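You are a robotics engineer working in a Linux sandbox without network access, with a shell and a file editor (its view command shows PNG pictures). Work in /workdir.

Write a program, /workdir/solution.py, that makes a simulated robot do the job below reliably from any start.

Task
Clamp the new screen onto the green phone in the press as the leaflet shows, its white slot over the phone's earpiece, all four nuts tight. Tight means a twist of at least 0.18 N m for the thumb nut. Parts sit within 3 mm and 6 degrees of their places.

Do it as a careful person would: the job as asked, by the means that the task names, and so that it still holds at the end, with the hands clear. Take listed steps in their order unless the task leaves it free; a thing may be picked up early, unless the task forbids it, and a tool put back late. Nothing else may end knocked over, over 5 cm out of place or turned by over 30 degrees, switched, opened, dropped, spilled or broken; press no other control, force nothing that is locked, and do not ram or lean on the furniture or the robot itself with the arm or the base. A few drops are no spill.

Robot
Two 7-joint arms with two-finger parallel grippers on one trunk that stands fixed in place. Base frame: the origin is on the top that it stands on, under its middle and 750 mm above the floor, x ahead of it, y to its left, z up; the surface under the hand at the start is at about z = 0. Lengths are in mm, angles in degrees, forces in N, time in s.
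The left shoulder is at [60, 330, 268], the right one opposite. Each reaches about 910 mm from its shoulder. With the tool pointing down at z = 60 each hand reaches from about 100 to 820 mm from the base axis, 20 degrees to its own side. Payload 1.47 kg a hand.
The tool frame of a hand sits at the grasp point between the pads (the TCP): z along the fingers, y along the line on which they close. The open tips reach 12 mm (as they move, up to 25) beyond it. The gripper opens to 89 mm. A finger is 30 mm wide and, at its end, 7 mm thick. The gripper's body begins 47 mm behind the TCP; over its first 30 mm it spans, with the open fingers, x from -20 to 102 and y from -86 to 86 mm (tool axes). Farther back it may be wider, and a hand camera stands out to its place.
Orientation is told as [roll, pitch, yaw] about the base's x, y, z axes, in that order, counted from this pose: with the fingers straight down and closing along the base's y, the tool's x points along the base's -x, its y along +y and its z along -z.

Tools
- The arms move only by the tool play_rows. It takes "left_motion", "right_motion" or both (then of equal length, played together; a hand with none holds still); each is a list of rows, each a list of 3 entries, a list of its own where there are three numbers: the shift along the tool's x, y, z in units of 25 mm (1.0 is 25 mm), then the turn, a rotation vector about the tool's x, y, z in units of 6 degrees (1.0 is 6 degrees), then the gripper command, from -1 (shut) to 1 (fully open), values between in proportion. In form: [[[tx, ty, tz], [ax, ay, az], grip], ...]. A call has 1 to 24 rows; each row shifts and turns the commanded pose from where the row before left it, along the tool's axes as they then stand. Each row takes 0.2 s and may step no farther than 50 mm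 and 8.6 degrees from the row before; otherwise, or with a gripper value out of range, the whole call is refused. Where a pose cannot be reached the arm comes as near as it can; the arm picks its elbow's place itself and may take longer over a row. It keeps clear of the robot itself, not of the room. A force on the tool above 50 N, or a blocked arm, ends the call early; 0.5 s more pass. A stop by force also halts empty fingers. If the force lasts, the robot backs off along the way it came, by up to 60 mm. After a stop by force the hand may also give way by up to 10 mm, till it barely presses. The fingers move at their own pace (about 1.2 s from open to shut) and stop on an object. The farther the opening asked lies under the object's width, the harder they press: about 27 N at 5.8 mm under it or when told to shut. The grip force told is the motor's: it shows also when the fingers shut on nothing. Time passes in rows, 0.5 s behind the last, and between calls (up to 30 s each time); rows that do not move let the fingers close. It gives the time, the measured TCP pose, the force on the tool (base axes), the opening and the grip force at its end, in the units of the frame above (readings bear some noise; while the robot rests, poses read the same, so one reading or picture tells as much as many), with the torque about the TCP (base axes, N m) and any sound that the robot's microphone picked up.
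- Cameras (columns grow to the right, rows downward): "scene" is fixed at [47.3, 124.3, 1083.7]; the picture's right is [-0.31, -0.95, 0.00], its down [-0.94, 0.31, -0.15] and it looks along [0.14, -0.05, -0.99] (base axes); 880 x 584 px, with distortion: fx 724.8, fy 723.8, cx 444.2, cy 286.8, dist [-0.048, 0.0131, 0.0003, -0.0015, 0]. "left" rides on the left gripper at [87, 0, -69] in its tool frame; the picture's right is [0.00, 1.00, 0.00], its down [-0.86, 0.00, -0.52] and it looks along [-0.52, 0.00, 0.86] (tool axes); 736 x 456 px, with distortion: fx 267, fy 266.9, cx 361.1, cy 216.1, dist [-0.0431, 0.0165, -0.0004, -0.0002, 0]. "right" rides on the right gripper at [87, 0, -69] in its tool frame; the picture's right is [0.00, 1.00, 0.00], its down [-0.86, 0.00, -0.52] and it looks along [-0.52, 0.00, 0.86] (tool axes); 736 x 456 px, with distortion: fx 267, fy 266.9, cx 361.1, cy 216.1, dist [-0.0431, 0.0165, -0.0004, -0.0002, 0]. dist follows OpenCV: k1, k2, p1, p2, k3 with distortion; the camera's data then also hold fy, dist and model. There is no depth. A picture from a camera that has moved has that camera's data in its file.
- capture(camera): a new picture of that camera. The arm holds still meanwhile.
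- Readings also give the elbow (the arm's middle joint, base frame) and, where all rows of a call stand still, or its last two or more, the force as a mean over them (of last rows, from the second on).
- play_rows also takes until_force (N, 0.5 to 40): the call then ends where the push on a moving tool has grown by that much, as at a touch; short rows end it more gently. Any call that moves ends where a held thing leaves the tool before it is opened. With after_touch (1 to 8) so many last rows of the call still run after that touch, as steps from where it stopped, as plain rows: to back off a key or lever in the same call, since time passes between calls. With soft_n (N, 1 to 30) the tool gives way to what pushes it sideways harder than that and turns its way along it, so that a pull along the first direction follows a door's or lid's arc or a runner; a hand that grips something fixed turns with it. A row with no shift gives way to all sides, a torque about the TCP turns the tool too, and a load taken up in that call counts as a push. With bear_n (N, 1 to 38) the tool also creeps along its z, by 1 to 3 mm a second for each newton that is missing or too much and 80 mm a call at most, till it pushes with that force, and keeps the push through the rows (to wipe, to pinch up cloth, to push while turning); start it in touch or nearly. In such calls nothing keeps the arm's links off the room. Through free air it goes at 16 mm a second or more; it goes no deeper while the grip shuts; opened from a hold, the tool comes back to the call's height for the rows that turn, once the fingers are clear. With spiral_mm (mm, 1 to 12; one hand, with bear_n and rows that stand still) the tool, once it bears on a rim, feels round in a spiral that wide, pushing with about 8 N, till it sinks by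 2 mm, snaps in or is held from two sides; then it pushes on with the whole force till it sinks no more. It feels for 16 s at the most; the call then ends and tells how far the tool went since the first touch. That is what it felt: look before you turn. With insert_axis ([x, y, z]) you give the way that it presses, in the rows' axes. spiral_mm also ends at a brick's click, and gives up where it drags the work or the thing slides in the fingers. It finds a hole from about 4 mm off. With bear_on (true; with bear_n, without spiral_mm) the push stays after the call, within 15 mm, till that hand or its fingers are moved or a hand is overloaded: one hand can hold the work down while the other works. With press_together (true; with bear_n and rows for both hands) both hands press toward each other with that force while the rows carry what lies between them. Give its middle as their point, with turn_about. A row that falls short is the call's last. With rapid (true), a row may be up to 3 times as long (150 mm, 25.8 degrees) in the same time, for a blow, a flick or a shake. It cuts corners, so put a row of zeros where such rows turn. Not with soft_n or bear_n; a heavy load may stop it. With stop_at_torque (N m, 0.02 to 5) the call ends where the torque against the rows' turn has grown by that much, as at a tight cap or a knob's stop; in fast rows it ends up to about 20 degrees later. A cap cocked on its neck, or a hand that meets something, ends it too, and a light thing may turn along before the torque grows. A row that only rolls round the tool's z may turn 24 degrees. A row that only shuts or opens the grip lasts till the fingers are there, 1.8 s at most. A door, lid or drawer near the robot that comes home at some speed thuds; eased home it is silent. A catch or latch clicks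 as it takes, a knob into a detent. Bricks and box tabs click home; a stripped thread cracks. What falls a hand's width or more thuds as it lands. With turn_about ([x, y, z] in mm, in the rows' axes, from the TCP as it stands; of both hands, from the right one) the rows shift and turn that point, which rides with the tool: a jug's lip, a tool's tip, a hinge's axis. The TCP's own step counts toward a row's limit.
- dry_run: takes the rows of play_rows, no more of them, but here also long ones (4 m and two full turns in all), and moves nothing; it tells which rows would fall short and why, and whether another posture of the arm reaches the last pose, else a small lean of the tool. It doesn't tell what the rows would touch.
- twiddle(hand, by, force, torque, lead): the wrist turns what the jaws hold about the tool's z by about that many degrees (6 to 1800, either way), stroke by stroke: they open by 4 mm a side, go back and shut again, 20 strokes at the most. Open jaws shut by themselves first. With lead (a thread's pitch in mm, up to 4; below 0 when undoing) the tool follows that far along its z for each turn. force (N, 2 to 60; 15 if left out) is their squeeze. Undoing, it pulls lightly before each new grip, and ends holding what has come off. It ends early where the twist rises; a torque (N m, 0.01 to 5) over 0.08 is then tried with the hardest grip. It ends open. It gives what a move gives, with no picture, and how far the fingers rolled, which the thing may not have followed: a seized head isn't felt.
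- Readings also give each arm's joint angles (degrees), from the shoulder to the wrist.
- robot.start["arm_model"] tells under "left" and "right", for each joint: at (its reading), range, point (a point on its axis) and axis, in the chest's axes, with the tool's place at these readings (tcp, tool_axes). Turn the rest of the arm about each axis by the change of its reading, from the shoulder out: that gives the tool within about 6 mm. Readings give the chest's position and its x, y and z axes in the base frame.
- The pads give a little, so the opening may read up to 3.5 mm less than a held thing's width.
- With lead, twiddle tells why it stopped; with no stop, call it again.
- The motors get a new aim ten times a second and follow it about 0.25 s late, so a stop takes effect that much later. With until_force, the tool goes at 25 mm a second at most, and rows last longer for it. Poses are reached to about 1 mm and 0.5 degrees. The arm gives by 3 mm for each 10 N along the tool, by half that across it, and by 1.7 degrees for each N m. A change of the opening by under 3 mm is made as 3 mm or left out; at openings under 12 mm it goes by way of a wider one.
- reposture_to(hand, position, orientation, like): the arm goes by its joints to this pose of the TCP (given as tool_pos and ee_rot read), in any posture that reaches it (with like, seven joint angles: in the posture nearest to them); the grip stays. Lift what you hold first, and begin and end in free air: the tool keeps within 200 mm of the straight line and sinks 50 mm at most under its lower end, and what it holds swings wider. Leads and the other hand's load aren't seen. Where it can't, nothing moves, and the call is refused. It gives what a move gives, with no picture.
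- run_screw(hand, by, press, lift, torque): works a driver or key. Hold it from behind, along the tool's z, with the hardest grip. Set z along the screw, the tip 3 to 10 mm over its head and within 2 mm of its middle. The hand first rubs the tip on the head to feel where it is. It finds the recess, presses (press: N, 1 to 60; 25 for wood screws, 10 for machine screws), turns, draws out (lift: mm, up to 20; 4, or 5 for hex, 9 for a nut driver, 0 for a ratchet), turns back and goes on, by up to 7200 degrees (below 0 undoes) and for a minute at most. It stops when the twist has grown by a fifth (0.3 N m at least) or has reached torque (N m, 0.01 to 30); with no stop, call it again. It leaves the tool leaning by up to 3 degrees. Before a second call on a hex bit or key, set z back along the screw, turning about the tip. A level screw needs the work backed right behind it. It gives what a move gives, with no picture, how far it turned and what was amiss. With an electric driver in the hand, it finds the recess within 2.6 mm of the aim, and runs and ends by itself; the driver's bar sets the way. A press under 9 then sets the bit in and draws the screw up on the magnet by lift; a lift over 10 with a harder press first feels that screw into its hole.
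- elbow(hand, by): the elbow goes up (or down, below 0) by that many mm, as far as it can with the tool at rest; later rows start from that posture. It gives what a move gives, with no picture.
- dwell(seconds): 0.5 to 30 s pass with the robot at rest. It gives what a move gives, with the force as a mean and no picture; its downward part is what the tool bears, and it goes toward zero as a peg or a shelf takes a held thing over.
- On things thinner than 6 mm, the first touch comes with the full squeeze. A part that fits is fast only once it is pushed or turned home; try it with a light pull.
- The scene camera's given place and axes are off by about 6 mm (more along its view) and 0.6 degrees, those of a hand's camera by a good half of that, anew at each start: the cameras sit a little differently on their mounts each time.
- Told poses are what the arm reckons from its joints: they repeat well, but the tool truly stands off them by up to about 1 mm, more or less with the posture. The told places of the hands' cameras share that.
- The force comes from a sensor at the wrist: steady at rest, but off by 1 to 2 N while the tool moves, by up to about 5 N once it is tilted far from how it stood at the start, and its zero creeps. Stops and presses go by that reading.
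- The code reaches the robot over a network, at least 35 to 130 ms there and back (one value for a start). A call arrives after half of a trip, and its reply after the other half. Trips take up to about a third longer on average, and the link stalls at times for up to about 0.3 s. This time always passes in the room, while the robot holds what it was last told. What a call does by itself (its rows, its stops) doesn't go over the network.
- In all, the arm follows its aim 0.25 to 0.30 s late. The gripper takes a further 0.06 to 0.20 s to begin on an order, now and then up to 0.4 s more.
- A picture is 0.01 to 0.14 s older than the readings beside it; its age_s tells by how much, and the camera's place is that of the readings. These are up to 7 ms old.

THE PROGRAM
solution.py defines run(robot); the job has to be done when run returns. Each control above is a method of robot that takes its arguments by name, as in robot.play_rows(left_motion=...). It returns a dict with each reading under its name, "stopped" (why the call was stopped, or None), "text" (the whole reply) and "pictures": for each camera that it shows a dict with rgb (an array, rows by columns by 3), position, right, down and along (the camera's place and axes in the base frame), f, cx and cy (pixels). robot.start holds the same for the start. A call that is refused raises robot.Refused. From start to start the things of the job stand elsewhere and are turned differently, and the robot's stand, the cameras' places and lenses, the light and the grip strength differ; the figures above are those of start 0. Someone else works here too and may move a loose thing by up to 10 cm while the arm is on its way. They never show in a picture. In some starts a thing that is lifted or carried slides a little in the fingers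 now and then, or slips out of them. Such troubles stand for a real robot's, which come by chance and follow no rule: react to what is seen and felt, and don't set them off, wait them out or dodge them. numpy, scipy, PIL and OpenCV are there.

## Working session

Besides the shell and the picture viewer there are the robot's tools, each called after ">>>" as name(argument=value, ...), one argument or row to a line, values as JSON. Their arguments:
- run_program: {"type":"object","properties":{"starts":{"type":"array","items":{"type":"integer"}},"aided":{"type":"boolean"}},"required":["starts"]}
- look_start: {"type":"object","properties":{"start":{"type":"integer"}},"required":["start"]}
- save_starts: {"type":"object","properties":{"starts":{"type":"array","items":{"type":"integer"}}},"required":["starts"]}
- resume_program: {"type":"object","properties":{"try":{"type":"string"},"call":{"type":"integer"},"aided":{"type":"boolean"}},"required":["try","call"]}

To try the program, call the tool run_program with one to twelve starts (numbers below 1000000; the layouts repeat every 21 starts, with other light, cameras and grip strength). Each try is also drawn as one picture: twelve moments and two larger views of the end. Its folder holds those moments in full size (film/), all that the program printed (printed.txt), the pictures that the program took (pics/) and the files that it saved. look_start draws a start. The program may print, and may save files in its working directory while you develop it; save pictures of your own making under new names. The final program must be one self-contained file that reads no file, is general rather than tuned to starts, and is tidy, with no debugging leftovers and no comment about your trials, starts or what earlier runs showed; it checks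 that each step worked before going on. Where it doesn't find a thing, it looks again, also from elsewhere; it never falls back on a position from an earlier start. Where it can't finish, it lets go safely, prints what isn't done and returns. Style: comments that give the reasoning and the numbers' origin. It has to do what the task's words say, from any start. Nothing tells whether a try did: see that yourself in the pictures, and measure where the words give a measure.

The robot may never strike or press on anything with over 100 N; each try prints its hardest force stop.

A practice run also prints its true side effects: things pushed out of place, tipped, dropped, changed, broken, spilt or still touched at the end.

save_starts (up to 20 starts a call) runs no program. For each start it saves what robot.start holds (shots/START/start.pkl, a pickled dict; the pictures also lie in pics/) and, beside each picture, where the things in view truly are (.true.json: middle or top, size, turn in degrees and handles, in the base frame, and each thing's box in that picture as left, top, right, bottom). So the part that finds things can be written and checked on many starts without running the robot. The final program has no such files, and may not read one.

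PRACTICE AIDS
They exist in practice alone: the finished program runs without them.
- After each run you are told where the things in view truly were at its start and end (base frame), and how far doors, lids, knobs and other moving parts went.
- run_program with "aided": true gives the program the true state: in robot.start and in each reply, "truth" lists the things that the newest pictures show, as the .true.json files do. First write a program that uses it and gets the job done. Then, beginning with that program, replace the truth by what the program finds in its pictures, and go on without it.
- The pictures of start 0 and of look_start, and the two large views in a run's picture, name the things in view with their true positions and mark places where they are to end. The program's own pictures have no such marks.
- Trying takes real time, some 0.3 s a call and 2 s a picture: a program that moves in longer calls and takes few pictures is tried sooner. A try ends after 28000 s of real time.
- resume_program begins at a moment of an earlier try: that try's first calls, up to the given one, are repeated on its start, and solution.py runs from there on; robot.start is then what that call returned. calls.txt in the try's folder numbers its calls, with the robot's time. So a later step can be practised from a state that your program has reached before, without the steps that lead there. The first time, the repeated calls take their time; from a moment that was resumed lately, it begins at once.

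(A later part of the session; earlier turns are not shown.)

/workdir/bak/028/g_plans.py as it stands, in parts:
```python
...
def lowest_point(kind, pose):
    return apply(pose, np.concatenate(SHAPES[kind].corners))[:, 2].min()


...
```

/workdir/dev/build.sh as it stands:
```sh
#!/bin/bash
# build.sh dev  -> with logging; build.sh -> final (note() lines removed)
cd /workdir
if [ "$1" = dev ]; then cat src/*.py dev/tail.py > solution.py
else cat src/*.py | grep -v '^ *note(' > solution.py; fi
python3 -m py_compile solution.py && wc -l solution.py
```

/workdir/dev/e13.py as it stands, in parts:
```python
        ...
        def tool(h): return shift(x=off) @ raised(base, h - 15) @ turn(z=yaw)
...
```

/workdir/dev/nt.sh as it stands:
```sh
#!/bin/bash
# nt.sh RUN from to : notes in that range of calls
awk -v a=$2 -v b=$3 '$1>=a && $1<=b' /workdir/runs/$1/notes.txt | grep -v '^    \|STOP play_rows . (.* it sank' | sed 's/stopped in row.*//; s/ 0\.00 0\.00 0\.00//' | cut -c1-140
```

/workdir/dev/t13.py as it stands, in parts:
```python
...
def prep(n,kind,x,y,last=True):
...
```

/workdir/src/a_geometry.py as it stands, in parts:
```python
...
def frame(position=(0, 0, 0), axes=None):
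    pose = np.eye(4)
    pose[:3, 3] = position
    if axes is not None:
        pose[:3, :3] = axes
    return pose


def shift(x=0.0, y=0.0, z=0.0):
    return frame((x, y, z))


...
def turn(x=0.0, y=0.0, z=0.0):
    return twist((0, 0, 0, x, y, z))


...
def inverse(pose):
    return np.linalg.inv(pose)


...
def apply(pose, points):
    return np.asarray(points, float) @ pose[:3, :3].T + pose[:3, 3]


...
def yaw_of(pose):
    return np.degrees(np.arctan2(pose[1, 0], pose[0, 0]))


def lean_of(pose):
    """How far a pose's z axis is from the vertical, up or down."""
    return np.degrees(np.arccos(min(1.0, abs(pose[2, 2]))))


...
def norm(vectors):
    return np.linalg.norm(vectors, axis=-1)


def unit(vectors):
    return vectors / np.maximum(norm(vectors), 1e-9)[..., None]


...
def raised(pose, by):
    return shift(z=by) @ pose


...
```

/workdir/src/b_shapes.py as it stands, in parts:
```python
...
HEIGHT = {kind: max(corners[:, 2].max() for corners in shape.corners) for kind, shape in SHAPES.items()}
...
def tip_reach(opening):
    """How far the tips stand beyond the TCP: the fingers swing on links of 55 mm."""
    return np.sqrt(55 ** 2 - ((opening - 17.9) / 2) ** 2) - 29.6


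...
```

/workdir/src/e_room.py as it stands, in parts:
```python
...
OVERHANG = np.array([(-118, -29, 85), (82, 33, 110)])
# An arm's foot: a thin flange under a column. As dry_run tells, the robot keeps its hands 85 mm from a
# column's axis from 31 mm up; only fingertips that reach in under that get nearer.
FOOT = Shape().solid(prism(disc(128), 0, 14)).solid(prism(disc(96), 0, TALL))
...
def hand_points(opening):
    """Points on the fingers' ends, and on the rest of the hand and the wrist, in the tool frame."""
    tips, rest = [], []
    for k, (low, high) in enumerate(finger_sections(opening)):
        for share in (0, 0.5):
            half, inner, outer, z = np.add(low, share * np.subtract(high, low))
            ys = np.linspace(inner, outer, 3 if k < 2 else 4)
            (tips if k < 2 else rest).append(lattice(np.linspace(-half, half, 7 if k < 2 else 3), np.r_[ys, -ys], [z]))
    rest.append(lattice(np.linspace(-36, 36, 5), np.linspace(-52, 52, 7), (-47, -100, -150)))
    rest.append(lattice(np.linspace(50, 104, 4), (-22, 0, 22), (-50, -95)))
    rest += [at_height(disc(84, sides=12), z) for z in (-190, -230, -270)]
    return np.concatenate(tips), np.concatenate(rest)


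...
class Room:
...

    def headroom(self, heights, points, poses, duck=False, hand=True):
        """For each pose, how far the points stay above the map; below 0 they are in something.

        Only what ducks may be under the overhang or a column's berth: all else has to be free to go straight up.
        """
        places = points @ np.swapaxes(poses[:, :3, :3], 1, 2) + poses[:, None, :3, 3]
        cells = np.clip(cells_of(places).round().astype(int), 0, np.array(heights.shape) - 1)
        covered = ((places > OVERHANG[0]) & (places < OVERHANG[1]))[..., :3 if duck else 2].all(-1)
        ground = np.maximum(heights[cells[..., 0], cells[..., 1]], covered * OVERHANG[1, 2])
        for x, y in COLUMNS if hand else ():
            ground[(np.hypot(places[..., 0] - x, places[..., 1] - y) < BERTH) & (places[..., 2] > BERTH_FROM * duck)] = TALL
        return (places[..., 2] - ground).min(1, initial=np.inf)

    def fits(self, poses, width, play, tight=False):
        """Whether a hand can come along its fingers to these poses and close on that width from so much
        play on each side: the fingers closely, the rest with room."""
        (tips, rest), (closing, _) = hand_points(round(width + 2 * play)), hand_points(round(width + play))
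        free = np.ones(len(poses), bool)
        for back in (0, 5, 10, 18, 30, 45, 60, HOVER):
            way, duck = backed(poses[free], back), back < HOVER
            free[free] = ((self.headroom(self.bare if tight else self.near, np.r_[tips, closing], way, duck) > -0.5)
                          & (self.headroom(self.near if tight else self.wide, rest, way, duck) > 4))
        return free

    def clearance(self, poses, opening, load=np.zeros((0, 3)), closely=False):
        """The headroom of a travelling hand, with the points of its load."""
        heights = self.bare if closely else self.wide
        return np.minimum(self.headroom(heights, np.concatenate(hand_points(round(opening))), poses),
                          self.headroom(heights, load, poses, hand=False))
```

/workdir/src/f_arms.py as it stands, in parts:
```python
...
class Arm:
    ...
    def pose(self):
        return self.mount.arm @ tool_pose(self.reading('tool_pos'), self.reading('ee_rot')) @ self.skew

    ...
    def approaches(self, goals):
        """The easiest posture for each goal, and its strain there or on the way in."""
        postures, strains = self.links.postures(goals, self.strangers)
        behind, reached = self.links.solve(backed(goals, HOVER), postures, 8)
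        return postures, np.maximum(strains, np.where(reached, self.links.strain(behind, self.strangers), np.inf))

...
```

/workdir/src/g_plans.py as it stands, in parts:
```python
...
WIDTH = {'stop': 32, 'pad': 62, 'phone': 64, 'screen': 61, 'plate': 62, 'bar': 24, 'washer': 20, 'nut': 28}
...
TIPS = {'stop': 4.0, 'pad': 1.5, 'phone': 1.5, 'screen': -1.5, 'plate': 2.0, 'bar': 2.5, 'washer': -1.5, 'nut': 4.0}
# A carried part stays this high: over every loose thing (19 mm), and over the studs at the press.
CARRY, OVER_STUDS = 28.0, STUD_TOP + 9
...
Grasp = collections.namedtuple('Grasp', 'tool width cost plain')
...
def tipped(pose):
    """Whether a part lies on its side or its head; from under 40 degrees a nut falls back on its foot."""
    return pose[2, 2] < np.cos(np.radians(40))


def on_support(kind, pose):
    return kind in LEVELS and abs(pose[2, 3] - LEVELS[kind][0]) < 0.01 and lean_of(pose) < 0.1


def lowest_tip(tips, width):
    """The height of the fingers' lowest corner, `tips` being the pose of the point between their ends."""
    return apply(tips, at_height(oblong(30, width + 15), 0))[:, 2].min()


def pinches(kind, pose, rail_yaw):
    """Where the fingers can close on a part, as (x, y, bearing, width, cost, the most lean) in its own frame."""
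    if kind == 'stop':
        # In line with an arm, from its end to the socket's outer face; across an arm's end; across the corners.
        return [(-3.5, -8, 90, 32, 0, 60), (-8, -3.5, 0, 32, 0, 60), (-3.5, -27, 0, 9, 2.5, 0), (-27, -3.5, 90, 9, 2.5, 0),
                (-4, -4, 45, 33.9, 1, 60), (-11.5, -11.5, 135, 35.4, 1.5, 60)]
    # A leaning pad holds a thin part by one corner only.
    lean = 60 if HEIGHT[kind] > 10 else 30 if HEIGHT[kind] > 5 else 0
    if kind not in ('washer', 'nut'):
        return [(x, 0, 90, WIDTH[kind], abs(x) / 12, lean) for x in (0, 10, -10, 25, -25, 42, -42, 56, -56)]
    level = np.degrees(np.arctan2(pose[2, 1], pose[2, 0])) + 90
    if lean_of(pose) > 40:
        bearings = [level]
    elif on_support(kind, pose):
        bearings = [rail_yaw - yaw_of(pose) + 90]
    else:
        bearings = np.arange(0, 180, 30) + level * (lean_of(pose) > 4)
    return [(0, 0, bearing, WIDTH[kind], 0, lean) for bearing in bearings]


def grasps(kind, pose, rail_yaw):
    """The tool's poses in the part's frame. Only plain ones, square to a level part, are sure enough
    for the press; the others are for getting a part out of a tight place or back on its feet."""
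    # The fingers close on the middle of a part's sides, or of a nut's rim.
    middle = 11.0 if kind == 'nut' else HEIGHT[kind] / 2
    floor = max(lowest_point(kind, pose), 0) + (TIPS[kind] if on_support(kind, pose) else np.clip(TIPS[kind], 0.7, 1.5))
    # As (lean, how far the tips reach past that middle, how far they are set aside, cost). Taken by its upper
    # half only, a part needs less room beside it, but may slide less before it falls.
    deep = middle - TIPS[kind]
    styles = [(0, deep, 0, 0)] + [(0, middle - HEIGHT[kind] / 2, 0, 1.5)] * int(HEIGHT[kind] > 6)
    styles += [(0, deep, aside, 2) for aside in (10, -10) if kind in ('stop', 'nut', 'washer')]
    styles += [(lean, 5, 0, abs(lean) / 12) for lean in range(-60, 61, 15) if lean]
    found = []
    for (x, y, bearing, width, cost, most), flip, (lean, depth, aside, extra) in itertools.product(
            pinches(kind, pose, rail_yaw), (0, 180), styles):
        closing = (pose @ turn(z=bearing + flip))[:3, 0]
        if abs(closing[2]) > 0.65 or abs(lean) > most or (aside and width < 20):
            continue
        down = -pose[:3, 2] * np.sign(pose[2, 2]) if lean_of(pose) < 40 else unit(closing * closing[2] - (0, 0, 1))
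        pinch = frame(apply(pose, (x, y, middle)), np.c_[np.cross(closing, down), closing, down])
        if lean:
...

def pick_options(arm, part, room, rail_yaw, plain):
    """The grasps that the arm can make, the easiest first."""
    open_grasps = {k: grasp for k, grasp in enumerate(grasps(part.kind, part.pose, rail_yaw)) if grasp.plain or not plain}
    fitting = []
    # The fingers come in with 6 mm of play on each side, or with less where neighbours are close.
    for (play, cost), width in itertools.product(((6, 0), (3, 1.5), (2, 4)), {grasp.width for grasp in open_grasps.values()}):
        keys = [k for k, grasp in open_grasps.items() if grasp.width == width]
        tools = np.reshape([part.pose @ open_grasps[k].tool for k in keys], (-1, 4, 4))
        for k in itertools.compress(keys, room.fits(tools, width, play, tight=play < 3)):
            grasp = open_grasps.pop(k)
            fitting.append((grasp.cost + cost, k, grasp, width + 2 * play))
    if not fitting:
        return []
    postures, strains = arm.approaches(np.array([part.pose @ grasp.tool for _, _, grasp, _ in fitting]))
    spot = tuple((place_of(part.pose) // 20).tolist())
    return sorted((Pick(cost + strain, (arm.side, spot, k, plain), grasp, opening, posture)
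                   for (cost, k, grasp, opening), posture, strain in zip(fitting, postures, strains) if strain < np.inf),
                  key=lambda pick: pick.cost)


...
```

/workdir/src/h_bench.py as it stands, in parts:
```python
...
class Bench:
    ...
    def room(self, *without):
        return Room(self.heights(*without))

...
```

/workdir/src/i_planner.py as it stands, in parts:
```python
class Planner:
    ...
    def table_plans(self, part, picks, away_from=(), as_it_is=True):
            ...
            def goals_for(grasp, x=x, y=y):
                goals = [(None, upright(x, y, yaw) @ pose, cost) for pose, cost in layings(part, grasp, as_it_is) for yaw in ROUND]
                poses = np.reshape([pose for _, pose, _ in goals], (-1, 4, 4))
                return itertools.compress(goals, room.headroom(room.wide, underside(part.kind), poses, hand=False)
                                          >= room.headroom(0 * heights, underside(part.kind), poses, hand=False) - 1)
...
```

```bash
        """Sets a nut on its stud and runs it down, but not home: one nut alone would tip its bar up."""
        for again in range(3):
            self.line_up()
            if self.lower(THREAD - 4, 2, 0.7) > THREAD + 0.7 or again:
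                self.feel_round(3, 2)
            place = place_of(inverse(self.goal) @ self.arm.pose @ self.held)
            if norm(place[:2]) < 2.5 and place[2] > THREAD - 5 and catch_thread(self.arm, self.held) and self.in_hand:
                self.part.pose = raised(self.goal, THREAD - 1 - twiddle(self.arm, 1700, 0.06)[0] * PITCH / 360)
                return True
        return False

    def set_down(self):
        bench, arm, part, seat = self.bench, self.arm, self.part, self.plan.seat
        righted = tipped(part.pose) and seat is None
        if seat is None:
            self.lower(-1.5, 4, 3)
            part.pose, part.relays = raised(self.goal, -lowest_point(self.kind, self.goal)), part.relays + 1
        elif not {'nut': self.screw_on, 'stop': self.slip_on, 'bar': self.slip_on, 'washer': self.slip_on}.get(self.kind, self.drop_in)():
            raise Setback(f'the {self.kind} does not go into its place')
        elif self.kind != 'nut':
            part.pose = self.goal
        self.withdraw()
        if righted:
            return bench.lose(part)
        view = arm.look()
        if seat is not None:
            bench.follow_press(view)
            pose, agree = fit_edges(self.kind, part.pose, [view], bench.others(part), (1.5, 1.5, 1.5, 2, 2, 2), CLOSE)
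            note('placed', untwist(inverse(part.pose) @ pose), agree)
            if agree < 0.45 or bench.seat_of(self.kind, pose) != seat:
                raise Setback(f'the {self.kind} does not sit in its place')
        if seat is None or self.kind == 'phone':
            bench.follow(part, view)
        part.seat = seat

    def withdraw(self):
        """Lets go and draws back; near the other arm, the robot may stop the hand short."""
        self.arm.set_opening(max(self.arm.asked, self.width + 10))
        self.arm.attempt(backed(self.arm.aim, HOVER))

    def abandon(self):
        """Lays a part that is still held on the table, lets go and gets the hand clear."""
        planner, arm, part = self.planner, self.arm, self.part
        arm.aim = arm.pose
        if self.in_hand:
            height = OVER_STUDS if apart(arm.aim, self.bench.press.pose)[0] < 200 else CARRY
            free = arm.attempt(raised(arm.aim, max(height - (arm.aim @ self.held)[2, 3], 0)), step=3, until_force=12)
            part.pose = arm.aim @ self.held
            picks = {arm: [Pick(0, (), self.plan.grasp._replace(tool=inverse(self.held)), self.width, arm.joints)]}
            plan = next(filter(None, map(planner.first_workable, planner.table_plans(part, picks))), None) if free else None
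            note('LAY DOWN', plan and place_of(plan.goal))
            if plan:
                arm.attempt(*planner.way_for(plan))
            if self.in_hand:
                arm.attempt(raised(arm.aim, -5 - lowest_point(self.kind, arm.aim @ self.held)), step=3, until_force=4)
        if arm.asked < self.width:
            part.pose = arm.pose @ self.held
        self.withdraw()
'''
open(f,'w').write(s)

sub('src/f_arms.py','''    def can_follow(''','''    def press(self, poses, force, **options):
        """Goes through the poses while the tool bears along its fingers with that force."""
        self.play(self.rows(poses, 4, 8), bear_n=force, **options)
        self.aim = self.pose

    def roll_left(self):
        """How far the wrist can still roll about the tool's z, the way that screws a nut on."""
        way = np.sign(self.links.axes[6] @ self.links.tool[:3, 2])
        return (way * (self.links.range[6] - self.joints[6])).max() - 5

    def can_follow(''')

open('src/k_job.py','w').write('''

# --------------------------------------------------------------------------------------
# The screen, the nuts, and the job as a whole.
# --------------------------------------------------------------------------------------

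# The task asks for 0.18 N m. The nuts are turned to a good third more, and count as tight from a tenth more.
TORQUE, TIGHT = 0.25, 0.198


def hover_over(bench, tools, opening):
    """Takes the handiest arm to 40 mm behind one of these tool poses; gives the arm and that pose."""
    offers = sorted((strain + 2 * arm.parked + abs(posture[6] - arm.joints[6]) / 300, arm.side, k, arm, posture)
                    for arm in bench.arms for k, (posture, strain) in enumerate(zip(*arm.approaches(tools))) if strain < np.inf)
    for _, _, k, arm, posture in offers[::2][:4]:
        with contextlib.suppress(OutOfReach):
            bench.use(arm)
            arm.set_opening(opening)
            arm.travel(backed(tools[k], 40), posture, bench.room())
            return arm, tools[k]
    raise OutOfReach('no hand gets to the press')


def settle_screen(bench, screen):
    """The phone's rim leaves the screen half a millimetre a side, so it often lands with an edge on
    the rim. The fingertips bear lightly on it and rub it round in small circles till it has dropped in."""
    phone = bench.seated('phone')[0]
    glass = raised(phone.pose, HEIGHT['phone'])
    arm, on_glass = hover_over(bench, np.array([glass @ turn(z=yaw) @ DOWN @ shift(z=-tip_reach(30)) for yaw in (0, 180)]), 30)
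    arm.move(raised(on_glass, 5))
    arm.press([arm.aim] * 6, 3)
    note('touch', untwist(inverse(on_glass) @ arm.pose)[2])
    for _ in range(2):
        arm.press([arm.aim @ shift(*at) for at in (*disc(6, sides=10), *disc(6, sides=10), (0, 0), (0, 0), (0, 0))], 3)
        note('rubbed', untwist(inverse(on_glass) @ arm.pose)[2])
    arm.attempt(backed(arm.aim, HOVER))
    view = arm.look()
    bench.follow_press(view)
    goal = raised(phone.pose, SEATS['screen'][0][2] - SEATS['phone'][0][2])
    pose, agree = fit_edges('screen', goal, [view], bench.others(screen, phone), (1.5, 1.5, 1, 1, 1, 2), CLOSE)
    note('settled', untwist(inverse(goal) @ pose), agree, heading('screen', pose, [view]))
    if agree < 0.45 or apart(pose, goal)[0] > 3 or apart(pose, goal)[1] > 3 or heading('screen', pose, [view]) < -0.3:
        bench.lose(screen)
        raise Setback('the screen does not sit in the phone')
    screen.pose, screen.fast = goal, True


def catch_thread(arm, held):
    """Turns a nut that is held on its stud's end under a light push, and tells by a light pull whether it has caught."""
    nut, stroke = arm.aim @ held, 150
    back = max(stroke - arm.roll_left(), 0)
    angles = np.r_[np.linspace(0, back, int(back / 7.5) + 1), np.linspace(back, back - stroke, 21)]
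    arm.press([nut @ turn(z=angle) @ inverse(held) for angle in angles], 2)
    seated = arm.aim
    caught = not arm.attempt(backed(seated, 5), step=0.7, until_force=6) and arm.readings['stopped']
    note('CATCH', back, bool(caught), (seated @ held)[2, 3], (arm.pose @ held)[2, 3], arm.reading('wrist_force'))
    return caught and arm.attempt(seated)


def twiddle(arm, most, torque):
    """Turns a nut down till its twist reaches the torque, or by `most` degrees; tells how far the fingers
    rolled and what twist stopped them."""
    rolled, stopped = 0.0, None
    for _ in range(5):
        if not stopped and rolled < most - 30:
            stopped = arm.call('twiddle', hand=arm.side, by=min(most - rolled, 1800), lead=PITCH, torque=torque)
            rolled += arm.readings.pop('fingers rolled', 0)
            note('twiddle', rolled, arm.pose[2, 3] - tip_reach(28), stopped)
    arm.aim, arm.asked = arm.pose, arm.opening
    told = re.search(r'about ([\\d.]+) N m', stopped or '')
    return rolled, float(told[1]) if told else torque * ('rose to the torque' in (stopped or ''))


def tighten(bench, nut):
    """Tightens a nut. It has proved tight once it takes the twist without turning to speak of, and
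    only for as long as no other nut turns, which may ease it."""
    grips = np.array([upright(0, 0, yaw, TIPS['nut'] + 1.5) @ DOWN @ shift(z=-tip_reach(WIDTH['nut'])) for yaw in ROUND])
    tools = nut.pose @ grips
    arm, tool = hover_over(bench, tools[bench.room(nut).fits(tools, WIDTH['nut'], 6, tight=True)], WIDTH['nut'] + 12)
    grip, view, home = inverse(nut.pose) @ tool, arm.look(), SEATS['nut'][0][2]
    bench.follow_press(view)
    pose, agree = max((fit_edges('nut', raised(nut.pose, home + lift - nut.pose[2, 3]), [view], bench.others(nut), (0.5, 0.5, 2, 0, 0, 0), CLOSE)
                       for lift in (0, 3, 6)), key=lambda fit: fit[1])
    note('NUT', nut.seat, untwist(inverse(nut.pose) @ pose)[:2], pose[2, 3], agree)
    if agree < 0.45:
        bench.lose(nut)
        raise Setback('a nut is not on its stud')
    nut.pose = raised(nut.pose, max(pose[2, 3], home) - nut.pose[2, 3])
    arm.move(nut.pose @ grip, step=5, until_force=6)
    if nut.pose[2, 3] > home + THREAD - 2.5:
        arm.set_opening(WIDTH['nut'] - 8)
        catch_thread(arm, inverse(grip))
    rolled, twisted = twiddle(arm, 2700, TORQUE)
    arm.set_opening(WIDTH['nut'] + 12)
    arm.attempt(backed(arm.aim, 40))
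    for other in bench.seated('nut') if rolled > 30 else ():
        other.fast = False
    if twisted < TIGHT or rolled < 30 and nut.pose[2, 3] > home + 4:
        raise Setback('a nut does not get tight on its washer')
    nut.fast = rolled <= 30


class Job:
    """Goes by what the bench shows, so that after any setback it simply takes the next step again."""

    def __init__(self, robot):
        self.bench = Bench(robot)
        self.planner = Planner(self.bench)
        # The seats run round the press, so this order of the nuts is crosswise.
        self.crosswise = itertools.cycle((0, 2, 1, 3))

    def undone(self):
        """What is left to do, in the leaflet's order, as (kind, whether it still has to be put on)."""
        for kind in SEATS:
            seated = self.bench.seated(kind)
            yield from [(kind, True)] * (KIT[kind] - len(seated))
            yield from ((kind, False) for part in seated if kind in ('screen', 'nut') and not part.fast)

    def put_on(self, kind):
        if not self.bench.loose(kind):
            return self.bench.search(Part(kind, None))
        plan = self.planner.choose(kind)
        if plan is None:
            # It may lie otherwise than it seemed to.
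            self.bench.lose(self.bench.loose(kind)[0])
            raise Setback(f'no hand can take the {kind}')
        note('PLAN', plan.part.kind, plan.arm.side, place_of(plan.part.pose), plan.seat, plan.cost, lean_of(plan.part.pose @ plan.grasp.tool), lean_of(plan.goal @ plan.grasp.tool), plan.posture)
        try:
            return Errand(self.planner, plan).run()
        except Setback:
            self.planner.failures[plan.key] += 1
            raise

    def step(self):
        bench = self.bench
        note('SNAP', snap(bench))
        if bench.press is None:
            bench.first_survey()
        elif bench.lost:
            bench.search(bench.lost.pop())
        else:
            kind, missing = next(self.undone())
            if missing:
                self.put_on(kind)
            elif kind == 'screen':
                settle_screen(bench, bench.seated('screen')[0])
            else:
                nuts = {nut.seat: nut for nut in bench.seated('nut')}
                tighten(bench, next(nuts[seat] for seat in self.crosswise if not nuts[seat].fast))

    def work(self):
        """Works till all is done, or till 30 steps in a row have brought it no nearer; tells the last trouble."""
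        least, idle, trouble = np.inf, 0, None
        while any(self.undone()) and idle < 30:
            try:
                try:
                    self.step()
                except PressMoved:
                    self.bench.find_press()
                    raise
            except Setback as setback:
                note('SETBACK', setback)
                trouble, idle = setback, idle + 1
            left = len(list(self.undone()))
            least, idle = min(left, least), 0 if left < least else idle + 1
        return trouble

    def clear_hands(self):
        for arm in sorted(self.bench.arms, key=lambda arm: arm.parked):
            if arm.reading('finger_force') > 5:
                arm.attempt(raised(arm.aim, -arm.aim[2, 3]), step=3, until_force=4)
                arm.set_opening(arm.opening + 10)
            with contextlib.suppress(OutOfReach):
                arm.park(self.bench.room())


def run(robot):
    job = Job(robot)
    try:
        trouble = job.work()
    except Exception as error:  # Whatever it is, the hands still have to let go and get clear.
        note('Error', trace())
        trouble = error
    job.clear_hands()
    left = collections.Counter(f'{kind} {"to put on" if missing else "to make fast"}' for kind, missing in job.undone())
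    print(f'Not done ({trouble}): ' + ', '.join(f'{count} {what}' for what, count in left.items()) if left
          else 'The screen is clamped on the phone, and all four nuts are tight.')
    note('DONE' if not left else 'GAVE UP')
''')

f='dev/tail.py'
sub(f,'''def truth(arm, name):
    return [(t['centre'], t['yaw'], t.get('tilt'), t['foot_top_z']) for t in arm.readings.get('truth', []) if name in t['name']]''',
'''def truth(arm, name, near=None):
    ts = [t for t in arm.readings.get('truth', []) if (' ' + name) in t['name'] or name == t['name']]
    if near is not None: ts = sorted(ts, key=lambda t: norm(np.array(t['centre']) - near))[:1]
    return [(t['centre'], t.get('tilt'), t['foot_top_z'][0]) for t in ts]
def trace():
    _NOTES.append(_tb.format_exc()); return ''
''')
sub(f,"parts=[dict(vars(p)) for p in b.parts],","parts=[dict(vars(p)) for p in b.parts], lost=[dict(vars(p)) for p in b.lost],")
sub(f,"    b.press = b.loose('press')[0]\n","""    for v in d.get('lost', ()):
        b.lost.append(Part(v['kind'], v['pose'])); vars(b.lost[-1]).update(v)
    b.press = b.loose('press')[0]
""")
sub(f,"#RESUME\n","""def assemble(bench):
    global Bench
    keep, Bench = Bench, lambda robot: bench
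    _run(None)
#RESUME
""")
sub('dev/replay.py',"    b.press=b.loose('press')[0]\n","    for v in d.get('lost',()): b.lost.append(Part(v['kind'],v['pose']));vars(b.lost[-1]).update(v)\n    b.press=b.loose('press')[0]\n")
sub('dev/t11.py',"j.map_table(V,p);","j.parts=[Part(*x) for x in p];j.press=j.loose('press')[0];j.map_table(V);")
sub('dev/lib.py',"def note(*a): pass\n","def note(*a): pass\ndef truth(*a): pass\n")
sub('dev/t11.py',"    for kind in SEATS:\n","""    tl=np.array([j.press.pose@upright(*s,y,62)@DOWN@shift(z=-25) for s in STUDS for y in ROUND]);c=j.room(j.press).clearance(tl,36)
    if c.min()<5: o+=f' SWEEP{(c<5).reshape(4,-1).sum(1)} '
    for kind in SEATS:
""")
E
export OMP_NUM_THREADS=1; dev/build.sh dev && cd dev && time python3 t11.py
```

```text
2356 solution.py
21:lrr*rr*llllllllllll*l t19
22:rl*l R:stop[174 444]l c4.5 L15 q-31 llllll NOWAYbar[68 203]r  R:bar[68 204]r c5.3 L45 q1 lllllll*l*l t19
2:rr*l R:stop[154 287]r c4.7 L30 q8 lllllllllrlllrl t16
3:rl*l*lllll*l*lllrlllr*l t17
4: R:stop[222 362]l c4.2 L30 q-84 l*r*l R:stop[107 448]l c4.0 L30 q-2 l R:pad[375 156]r c6.4 L15 TIGHT q4 lllll R:bar[143 219]r c4.4 L15 q2 lllllllll t17
5:lll*ll*llll R:bar[178 225]r c4.3 L15 q11 lllllll*l*l t17
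6:rl*l R:stop[91 -4]l c4.4 L30 q-6 ll R:phone[275 272]r c4.9 L0 TIGHT q1 rrlllllllllrr t16
7:lr*l*llllll R:bar[149 338]l c12.8 L60 q-55 llllllll*l t16
8:rrl R:stop[169 346]l c5.9 L30 q52 lllll R:bar[123 433]l c4.9 L30 q-23 l R:bar[84 212]r c5.7 L30 q4 lllrrrrrl t15
9:rrl FAIL stop[array([168, 293])]l*lllllllrrrrr*l t14
10:l R:stop[179 268]l c4.8 L30 q-3 l R:stop[152 446]l c4.9 L30 q1 l FAIL stop[array([160, 307])]llllllllrlllr*l t15
11:rrlll R:phone[187 268]r c4.4 L15 q4 rrlllllllllrr t14
33: SWEEP[2 0 0 3] ll*l* D:stop[195 -13]r c6.2 L0 q-1 l*llllllll D:washer[242 -297]l c5.6 L0 q3 lll* D:nut[328 -248]l c5.8 L0 q4  t98
13:rrl* D:stop[292 508]l c5.1 L0 q-2 rllll*rrrrlllrr t44
14:rl*l R:stop[130 228]r c5.3 L30 q14 ll R:phone[283 486]l c6.9 L15 q1 lllrlllllllll t17
15:rl*r*l R:pad[469 69]l c4.2 L0 TIGHT q0 lllllrrrlllllr t15
16:rrl*ll*llllllllllll*l t15
17:r R:stop[102 -9]r c5.0 L45 q-9 r R:stop[166 269]r c4.8 L45 q15 r FAIL stop[array([42, 227])]r R:phone[179 446]l c4.6 L30 q56 llllrrrrrrrrr t17
18: SWEEP[0 1 0 0] *r*r*l FAIL stop[array([201, 329])]lllll*lllr*llrl R:nut[43 74]r c4.9 L45 q-6 l t23
19:lrl*lllllllllrrr*r*r*l t16
20:rr*r FAIL stop[array([147, 342])]r R:phone[159 458]l c5.0 L30 q-43 llllllllllll*l t14
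real	4m5.503s
user	7m52.139s
sys	0m6.504s
```

```bash
cd /workdir/dev && cat t13.py | head -40
```

```text
# why a part has no plan:  t13.py layout kind x y
from t11 import *
np.set_printoptions(precision=0,formatter={'float':lambda v:'%d'%v if abs(v)<1e9 else 'inf'})
def prep(n,kind,x,y,last=True):
    run=SURVEYS[n%21];V,m,p=loadfound(run);j=Bench(R(int(run.split('start')[1])));j.map_table(V,p);P=Planner(j)
    part=min(j.loose(kind),key=lambda q:norm(q.pose[:2,3]-(x,y)))
    for k in SEATS:
        for q in j.loose(k):
            if q is not part and (k!=kind or last):
                q.seat,q.pose=j.goals(k)[0][:2]
        if k==kind:break
    return j,part
def why(n,kind,x,y):
    j,part=prep(n,kind,x,y);room=Room(j.heights(part));G=grasps(kind,part.pose,j.rail_yaw)
    tools=np.array([part.pose@g.tool for g in G]);fit=room.fits(tools,WIDTH[kind],2,True)
    o=f'{n} {kind} {part.pose[:2,3]} yaw {yaw_of(part.pose):.0f} grasps {len(G)} fit {fit.sum()}'
    for a in j.arms:
        q,s=a.links.postures(tools,a.strangers);o+=f' | {a.side} reach {np.isfinite(s).sum()} both {(np.isfinite(s)&fit).sum()} best {s[fit].min() if fit.any() else 0:.1f}'
    print(o,'direct',len(Planner(j).direct_plans(part)))
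    H=j.heights(part);c=cells_of(part.pose[:3,3]).astype(int);im=cv2.applyColorMap(u8(np.sqrt(H/265)),cv2.COLORMAP_JET)
    cv2.polylines(im,[cv2.convexHull(cells_of(apply(part.pose,np.concatenate(SHAPES[kind].corners)))[:,::-1].round().astype(np.int32))],True,(255,255,255))
    im=np.pad(im,((100,100),(100,100),(0,0)))[c[0]+15:c[0]+185,c[1]+15:c[1]+185][::-1,::-1]
    return cv2.resize(im,None,fx=2,fy=2,interpolation=cv2.INTER_NEAREST)
if __name__=='__main__':
    ims=[why(int(a.split(',')[0]),a.split(',')[1],*map(float,a.split(',')[2:])) for a in sys.argv[1:]]
    while len(ims)%4: ims.append(ims[0]*0)
    cv2.imwrite('/tmp/v.png',np.vstack([np.hstack(ims[i:i+4]) for i in range(0,len(ims),4)]))
```

```bash
cd /workdir/dev && export OMP_NUM_THREADS=1 && sed -i "s/j.map_table(V,p);/j.parts=[Part(*x) for x in p];j.press=j.loose('press')[0];j.map_table(V);/" t13.py && python3 t13.py 9,stop,168,293 10,stop,160,307 17,stop,42,227 18,stop,201,329 20,stop,147,342 7,bar,149,338 12,stop,195,-13 18,nut,43,74
```

```text
9 stop [168 293] yaw -76 grasps 104 fit 0 | right reach 13 both 0 best 0.0 | left reach 17 both 0 best 0.0 direct 0
10 stop [160 306] yaw -116 grasps 104 fit 0 | right reach 9 both 0 best 0.0 | left reach 14 both 0 best 0.0 direct 0
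17 stop [42 226] yaw -170 grasps 104 fit 0 | right reach 9 both 0 best 0.0 | left reach 10 both 0 best 0.0 direct 0
18 stop [200 328] yaw -71 grasps 104 fit 3 | right reach 14 both 0 best inf | left reach 26 both 0 best inf direct 0
20 stop [146 341] yaw 176 grasps 104 fit 0 | right reach 7 both 0 best 0.0 | left reach 16 both 0 best 0.0 direct 0
7 bar [149 337] yaw 80 grasps 180 fit 1 | right reach 2 both 0 best inf | left reach 22 both 1 best 1.1 direct 0
12 stop [206 -5] yaw -114 grasps 104 fit 64 | right reach 91 both 64 best 0.0 | left reach 91 both 64 best 0.0 direct 4
18 nut [43 74] yaw 0 grasps 144 fit 7 | right reach 20 both 6 best 0.2 | left reach 27 both 7 best 1.4 direct 0
```

View /tmp/v.png

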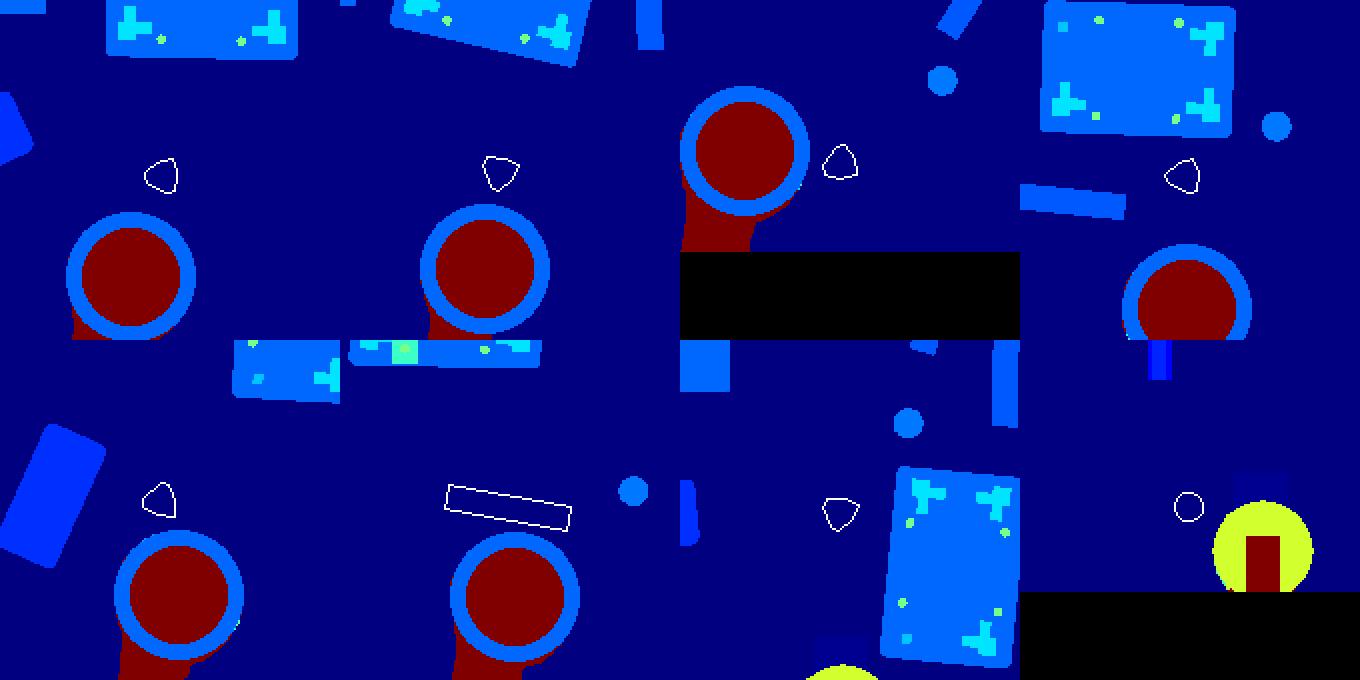

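```bash
cd /workdir && python3 - <<'E'
def sub(f,a,b):
    s=open(f).read(); assert s.count(a)==1,(f,a[:60],s.count(a)); open(f,'w').write(s.replace(a,b))
f='src/e_room.py'
sub(f,"As dry_run tells, the robot keeps its hands 85 mm from a\n# column's axis from 31 mm up; only fingertips that reach in under that get nearer.","As dry_run tells, the robot keeps its fingers 85 mm from a\n# column's axis from 31 mm up; only tips that reach in under that get nearer.")
sub(f,"duck=False, hand=True):","duck=False, fingers=False):")
sub(f,"COLUMNS if hand else ()","COLUMNS if fingers else ()")
sub(f,"        for share in (0, 0.5):\n","        for share in (0, 0.25, 0.5, 0.75, 1) if k == 1 else (0, 0.5):\n")
sub(f,"ys = np.linspace(inner, outer, 3 if k < 2 else 4)","ys = np.linspace(inner, outer, 2 if share % 0.5 else 3 if k < 2 else 4)")
sub(f,"np.linspace(-half, half, 7 if k < 2 else 3)","np.linspace(-half, half, 7 if k < 2 and share in (0, 0.5) else 3)")
sub(f,"np.r_[tips, closing], way, duck)","np.r_[tips, closing], way, duck, True)")
sub(f,'''        heights = self.bare if closely else self.wide
        return np.minimum(self.headroom(heights, np.concatenate(hand_points(round(opening))), poses),
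                          self.headroom(heights, load, poses, hand=False))''','''        heights, (tips, rest) = self.bare if closely else self.wide, hand_points(round(opening))
        return np.minimum(self.headroom(heights, tips, poses, fingers=True), self.headroom(heights, np.r_[rest, load], poses))''')
sub(f,".min(1, initial=np.inf)",".min(1)")
f='src/i_planner.py'
s=open(f).read().replace(", hand=False)",")");open(f,'w').write(s)
E
cd dev; export OMP_NUM_THREADS=1; python3 t13.py 9,stop,168,293 10,stop,160,307 17,stop,42,227 18,stop,201,329 20,stop,147,342 7,bar,149,338; python3 t11.py 9 10 17 18 20 7; dev=1 grep -n "" /dev/null; ../dev/nt.sh 027_start146 60 150 | grep "PLAN\|SETB\|REFUS" | cut -c1-150
```

```text
9 stop [168 293] yaw -76 grasps 104 fit 2 | right reach 13 both 0 best inf | left reach 17 both 0 best inf direct 0
10 stop [160 306] yaw -116 grasps 104 fit 1 | right reach 9 both 0 best inf | left reach 14 both 0 best inf direct 0
17 stop [42 226] yaw -170 grasps 104 fit 1 | right reach 9 both 0 best inf | left reach 10 both 0 best inf direct 0
18 stop [200 328] yaw -71 grasps 104 fit 34 | right reach 14 both 2 best 2.3 | left reach 26 both 2 best 4.2 direct 0
20 stop [146 341] yaw 176 grasps 104 fit 2 | right reach 7 both 0 best inf | left reach 16 both 0 best inf direct 0
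7 bar [149 337] yaw 80 grasps 180 fit 2 | right reach 2 both 0 best inf | left reach 22 both 2 best 1.1 direct 0
9:rrl FAIL stop[array([168, 293])]l*lllllllrrrrr*l t16
10:l R:stop[179 268]r c4.8 L30 q16 r R:stop[152 446]l c5.4 L30 q1 l FAIL stop[array([160, 307])]llllllllrlllr*l t17
17:r R:stop[102 -9]r c5.0 L45 q-9 r*r FAIL stop[array([42, 227])]r R:phone[179 446]l c4.6 L30 q56 llllrrrrrrrrr t18
18:*r*r*l R:stop[201 329]r c9.9 L30 TIGHT q3 llllll*lllr*llrl R:nut[43 74]r c4.9 L45 q-6 l t26
20:rr*r FAIL stop[array([147, 342])]r R:phone[159 458]l c5.0 L30 q-43 llllllllllll*l t15
7:lr*l*llllll R:bar[149 338]l c12.9 L60 q-55 llllllll*l t17
67 PLAN stop right [168 294 0.00] None 1.8 [73 40 3.9 96 18.0 39 100]
70 REFUSED reposture_to it found no way there; nothing moved
71 REFUSED reposture_to it found no way there; nothing moved
74 REFUSED reposture_to it found no way there; nothing moved
77 REFUSED reposture_to it found no way there; nothing moved
77 SETBACK there is no free way for the right hand
77 PLAN stop right [168 294 0.00] None 4.7 [72 49 4.0 78 12.5 60 61]
79 REFUSED reposture_to it found no way there; nothing moved
80 REFUSED reposture_to it found no way there; nothing moved
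83 REFUSED reposture_to it found no way there; nothing moved
86 REFUSED reposture_to it found no way there; nothing moved
86 SETBACK there is no free way for the right hand
86 PLAN stop left [168 294 0.00] None 5.3 [6.8 -16.4 0.82 173 9.6 53 7.3]
104 PLAN stop left [220 100 0.00] 2 0.99 [54 -8.3 2.7 167 1.0 22 49]
125 PLAN stop right [146 342 0.00] None 4.7 [70 67 5.8 49 25 74 67]
134 SETBACK the right arm could not carry the stop that way
134 PLAN stop left [145 342 0.00] None 5.9 [41 -32 -57 175 -34 63 18.4]
143 SETBACK the left arm could not carry the stop that way
143 PLAN stop left [144 342 0.00] None 7.9 [-71 -30 54 174 35 62 -13.3]
149 SETBACK the left arm could not carry the stop that way
149 PLAN phone left [158 458 0.00] None 4.1 [13.6 -21 -44 173 -47 55 -11.6]
```

```bash
cd /workdir/dev && cat > t14.py <<'E'
from t13 import *
for a in sys.argv[1:]:
    n,kind,x,y=a.split(',');j,part=prep(int(n),kind,float(x),float(y));room=j.room(part);G=grasps(kind,part.pose,j.rail_yaw)
    T=np.array([part.pose@g.tool for g in G]);S=[a.approaches(T)[1] for a in j.arms];print(a,'centre r %.0f'%norm(apply(part.pose,(-8,-8,0))[:2]-(60,330)))
    for k,g in enumerate(G):
        if min(S[0][k],S[1][k])<np.inf:
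            tips,rest=hand_points(round(g.width+6));P=apply(T[k],tips);P=P[P[:,2]>29];r=norm(P[:,:2]-(60,330)).min()
            rad=unit((T[k][:3,3]-(60,330,0))*(1,1,0))
            print('  w%.0f lean %.0f cam %s off-tangent %.0f r %.0f tips %.0f rest %.0f strain %.1f %.1f'%(g.width,lean_of(T[k]),'up' if T[k][2,0]>0.01 else 'dn',np.degrees(np.arcsin(abs(T[k][:3,1]@rad))),r,room.headroom(room.near,tips,T[k][None],True)[0],room.headroom(room.wide,rest,T[k][None],True)[0],S[0][k],S[1][k]))
E
OMP_NUM_THREADS=1 python3 t14.py 9,stop,168,293 20,stop,147,342 17,stop,42,227
```

```text
9,stop,168,293 centre r 103
  w32 lean 45 cam up off-tangent 53 r 74 tips 2 rest 29 strain 2.5 1.9
  w32 lean 60 cam up off-tangent 51 r 74 tips 2 rest 19 strain 1.7 1.4
  w32 lean 60 cam dn off-tangent 51 r 74 tips 2 rest -38 strain 1.3 0.0
  w32 lean 45 cam dn off-tangent 53 r 74 tips 2 rest -8 strain 1.3 0.8
  w32 lean 60 cam dn off-tangent 27 r 84 tips 2 rest -64 strain inf 0.0
  w32 lean 45 cam dn off-tangent 29 r 86 tips 2 rest -28 strain inf 0.2
  w32 lean 30 cam dn off-tangent 30 r 81 tips 2 rest 6 strain 2.7 1.8
  w32 lean 15 cam dn off-tangent 30 r 83 tips 2 rest 30 strain 3.3 inf
  w32 lean 30 cam up off-tangent 30 r 81 tips 2 rest -148 strain 3.6 5.1
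  w32 lean 45 cam up off-tangent 29 r 86 tips 2 rest 29 strain inf 1.3
  w32 lean 60 cam up off-tangent 27 r 84 tips 2 rest -18 strain inf 1.1
  w34 lean 60 cam dn off-tangent 71 r 74 tips 2 rest -38 strain inf 1.5
  w34 lean 60 cam up off-tangent 71 r 74 tips 2 rest 19 strain inf 2.7
  w35 lean 45 cam up off-tangent 13 r 87 tips 2 rest 29 strain 0.8 1.9
  w35 lean 60 cam up off-tangent 12 r 83 tips 2 rest 7 strain 0.3 1.2
  w35 lean 60 cam dn off-tangent 12 r 83 tips 2 rest -38 strain 0.3 0.0
  w35 lean 45 cam dn off-tangent 13 r 87 tips 2 rest -9 strain 0.2 0.2
  w35 lean 30 cam dn off-tangent 13 r 82 tips 2 rest 22 strain 0.1 2.1
  w35 lean 15 cam dn off-tangent 14 r 84 tips 2 rest 42 strain 3.1 inf
20,stop,147,342 centre r 97
  w32 lean 60 cam dn off-tangent 14 r 77 tips 2 rest -38 strain inf 0.0
  w32 lean 45 cam dn off-tangent 15 r 81 tips 2 rest -8 strain inf 0.2
  w32 lean 30 cam dn off-tangent 16 r 76 tips 2 rest 22 strain 0.8 3.1
  w32 lean 45 cam up off-tangent 15 r 81 tips 2 rest 29 strain inf 2.8
  w32 lean 60 cam up off-tangent 14 r 77 tips 2 rest 19 strain inf 1.3
  w32 lean 60 cam up off-tangent 70 r 62 tips -15 rest -203 strain inf 4.8
  w32 lean 60 cam dn off-tangent 70 r 62 tips -15 rest -203 strain inf 3.7
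  w34 lean 60 cam dn off-tangent 52 r 59 tips -9 rest -43 strain 1.2 0.8
  w34 lean 45 cam dn off-tangent 55 r 59 tips -9 rest -9 strain 3.6 4.0
  w34 lean 45 cam up off-tangent 55 r 59 tips -9 rest 29 strain 3.6 4.9
  w34 lean 60 cam up off-tangent 52 r 59 tips -9 rest 19 strain 1.2 1.9
  w35 lean 60 cam dn off-tangent 25 r 79 tips 2 rest -46 strain inf 0.0
  w35 lean 45 cam dn off-tangent 26 r 82 tips 2 rest -17 strain inf 0.2
  w35 lean 30 cam dn off-tangent 27 r 77 tips 2 rest 14 strain inf 2.3
  w35 lean 45 cam up off-tangent 26 r 82 tips 2 rest 28 strain inf 1.5
  w35 lean 60 cam up off-tangent 25 r 79 tips 2 rest 11 strain inf 1.1
17,stop,42,227 centre r 95
  w32 lean 60 cam up off-tangent 63 r 62 tips -4 rest -213 strain inf 2.5
  w32 lean 60 cam dn off-tangent 63 r 62 tips -4 rest -213 strain inf 1.4
  w32 lean 45 cam dn off-tangent 15 r 86 tips 2 rest -8 strain inf 4.9
  w32 lean 30 cam dn off-tangent 16 r 81 tips 2 rest 22 strain 6.4 2.1
  w32 lean 15 cam dn off-tangent 16 r 83 tips 2 rest 41 strain 4.0 inf
  w34 lean 60 cam dn off-tangent 58 r 65 tips 2 rest -54 strain 0.8 0.3
  w34 lean 45 cam dn off-tangent 60 r 65 tips 2 rest -25 strain 3.7 3.9
  w34 lean 45 cam up off-tangent 60 r 65 tips 2 rest 29 strain 3.7 4.8
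  w34 lean 60 cam up off-tangent 58 r 65 tips 2 rest 19 strain 0.8 1.5
```

```bash
cd /workdir && python3 - <<'E'
f='src/g_plans.py'
s=open(f).read()
a=s.index('def pinches');b=s.index('def pick_options')
s=s[:a]+'''def pinches(kind, pose, rail_yaw):
    """Where the fingers can close on a part, as (x, y, bearing, width, cost, the leans allowed) in its own frame."""
    # A leaning pad holds a thin part by one corner only.
    most = 60 if HEIGHT[kind] > 10 else 30 if HEIGHT[kind] > 5 else 0
    leans = range(-most, most + 1, 15)
    if kind == 'stop':
        # In line with an arm, from its end to the socket's outer face; across the corners; and across an
        # arm's end, where the fingers have to keep off the other arm: set back, or leaning in from outside.
        return [(-3.5, -8, 90, 32, 0, leans), (-8, -3.5, 0, 32, 0, leans),
                (-4, -4, 45, 33.9, 1, leans), (-11.5, -11.5, 135, 35.4, 1.5, leans),
                (-3.5, -27, 0, 9, 2.5, (0,)), (-27, -3.5, 90, 9, 2.5, (0,)),
                (-3.5, -19, 0, 9, 1, (-45, -60)), (-19, -3.5, 90, 9, 1, (45, 60))]
    if kind not in ('washer', 'nut'):
        return [(x, 0, 90, WIDTH[kind], abs(x) / 12, leans) for x in (0, 10, -10, 25, -25, 42, -42, 56, -56)]
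    level = np.degrees(np.arctan2(pose[2, 1], pose[2, 0])) + 90
    if lean_of(pose) > 40:
        bearings = [level]
    elif on_support(kind, pose):
        bearings = [rail_yaw - yaw_of(pose) + 90]
    else:
        bearings = np.arange(0, 180, 30) + level * (lean_of(pose) > 4)
    return [(0, 0, bearing, WIDTH[kind], 0, leans) for bearing in bearings]


def finger_places(kind, width, lean, room):
    """Where the tips can be, as (aside, depth, cost), from a point on the part that is `room` over the floor."""
    if not lean:
        # Taken by its upper half or with the fingers set aside, a part needs less room, but may slide less before it falls.
        deep = GRIP_HEIGHT[kind] - TIPS[kind]
        return ([(0, deep, 0)] + [(0, GRIP_HEIGHT[kind] - HEIGHT[kind] / 2, 1.5)] * int(HEIGHT[kind] > 6)
                + [(aside, deep, 2) for aside in (10, -10) if kind in ('stop', 'nut', 'washer') and width > 10])
    # Leaning about the closing axis keeps the pads flat on the part, but lowers one corner of the tips. That
    # corner goes under the point, so that the point is well within the pads; or, to save room, it stays behind.
    sine, cosine = np.sin(np.radians(abs(lean))), np.cos(np.radians(lean))
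    depth = min(5, room / (sine + cosine))
    return ([(np.sign(lean) * max(15 - (room - depth * cosine) / sine, 0), depth, abs(lean) / 12)] * (width > 10)
            + [(0, 0, abs(lean) / 12 + 1)] * (kind == 'stop'))


def grasps(kind, pose, rail_yaw):
    """The tool's poses in the part's frame. Only plain ones, square to a level part, are sure enough
    for the press; the others are for getting a part out of a tight place or back on its feet."""
    floor = max(lowest_point(kind, pose), 0) + (TIPS[kind] if on_support(kind, pose) else np.clip(TIPS[kind], 0.7, 1.5))
    found = []
    for (x, y, bearing, width, cost, leans), way in itertools.product(pinches(kind, pose, rail_yaw), (1, -1)):
        closing = way * (pose @ turn(z=bearing))[:3, 0]
        down = -pose[:3, 2] * np.sign(pose[2, 2]) if lean_of(pose) < 40 else unit(closing * closing[2] - (0, 0, 1))
        pinch = frame(apply(pose, (x, y, GRIP_HEIGHT[kind])), np.c_[np.cross(closing, down), closing, down])
        for lean in way * np.array(leans) if abs(closing[2]) < 0.65 and (len(leans) > 2 or not tipped(pose)) else ():
            for aside, depth, extra in finger_places(kind, width, lean, pinch[2, 3] - floor):
                tips = pinch @ turn(y=lean) @ shift(aside, 0, depth)
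                tips = raised(tips, max(floor - lowest_tip(tips, width), 0))
                # Raised clear of the table, the pads must still cover a third of the part's sides.
                if (inverse(tips) @ pinch)[2, 3] < HEIGHT[kind] / 6:
                    plain = abs(x) < 28 and bearing % 90 * (kind == 'stop') == 0 and lean == aside == 0 and pose[2, 2] > 0.998
                    found.append(Grasp(inverse(pose) @ tips @ shift(z=-tip_reach(width)), width, cost + extra, plain))
    return found


'''+s[b:]
s=s.replace('''# A carried part stays''','''# The fingers close on the middle of a part's sides, or of a nut's rim.
GRIP_HEIGHT = {**{kind: height / 2 for kind, height in HEIGHT.items()}, 'nut': 11.0}
# A carried part stays''')
open(f,'w').write(s)
E
cd dev; python3 - <<'E'
from lib import *
for g in grasps('stop',np.eye(4),0):
    if g.width==9 and lean_of(g.tool)>1: print((g.tool@shift(z=tip_reach(9)))[:3,3],g.tool[:3,2])
E
OMP_NUM_THREADS=1 python3 t11.py 9 10 17 18 20 2
```

```text
[ -3.5  -19.    12.11] [ 0.   -0.71 -0.71]
[ -3.5  -19.    14.49] [ 0.   -0.87 -0.5 ]
[ -3.5  -19.    12.11] [ 0.   -0.71 -0.71]
[ -3.5  -19.    14.49] [ 0.   -0.87 -0.5 ]
[-19.    -3.5   12.11] [-0.71  0.   -0.71]
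[-19.    -3.5   14.49] [-0.87  0.   -0.5 ]
[-19.    -3.5   12.11] [-0.71  0.   -0.71]
[-19.    -3.5   14.49] [-0.87  0.   -0.5 ]
9:rrl R:stop[168 293]r c7.7 L45 q14 rr*lllllllrrrrr*l t15
10:l R:stop[179 268]r c4.4 L15 q4 r R:stop[152 446]l c5.4 L30 q1 l R:stop[160 307]r c6.4 L45 q14 lllllllllrlllr*l t17
17:r R:stop[102 -9]r c4.3 L30 q-5 r*r R:stop[42 227]l c5.9 L30 q57 *rr R:phone[179 446]l c4.6 L30 q56 llllrrrrrrrrr t18
18:*r*r R:stop[201 329]r c4.1 L15 q4 l*llllll*lllr*llrl R:nut[43 74]r c4.9 L45 q-6 l t22
20:rr*r R:stop[147 342]l c9.9 L45 q-98 rr R:phone[159 458]l c5.0 L30 q-43 llllllllllll*l t13
2:rr*l R:stop[154 287]r c4.7 L30 q8 lllllllllrlllrl t13
```

```bash
cd /workdir && sed -i 's/(-3.5, -19, 0, 9, 1, (-45, -60)), (-19, -3.5, 90, 9, 1, (45, 60))/(-3.5, -19, 0, 9, 1, (45, 60)), (-19, -3.5, 90, 9, 1, (-45, -60))/' src/g_plans.py && cd dev && OMP_NUM_THREADS=1 python3 t11.py 9 10 17 20; cd ..; dev/build.sh dev
```

```text
9:rrl R:stop[168 293]r c7.7 L45 q14 rr*lllllllrrrrr*l t13
10:l R:stop[179 268]r c4.4 L15 q4 r R:stop[152 446]l c5.4 L30 q1 l R:stop[160 307]r c6.4 L45 q14 lllllllllrlllr*l t15
17:r R:stop[102 -9]r c4.3 L30 q-5 r*r R:stop[42 227]l c5.9 L30 q57 *rr R:phone[179 446]l c4.6 L30 q56 llllrrrrrrrrr t16
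20:rr*r R:stop[147 342]l c8.4 L45 q99 ll R:phone[159 458]l c4.5 L30 q-43 llllllllllll*l t12
2361 solution.py
```

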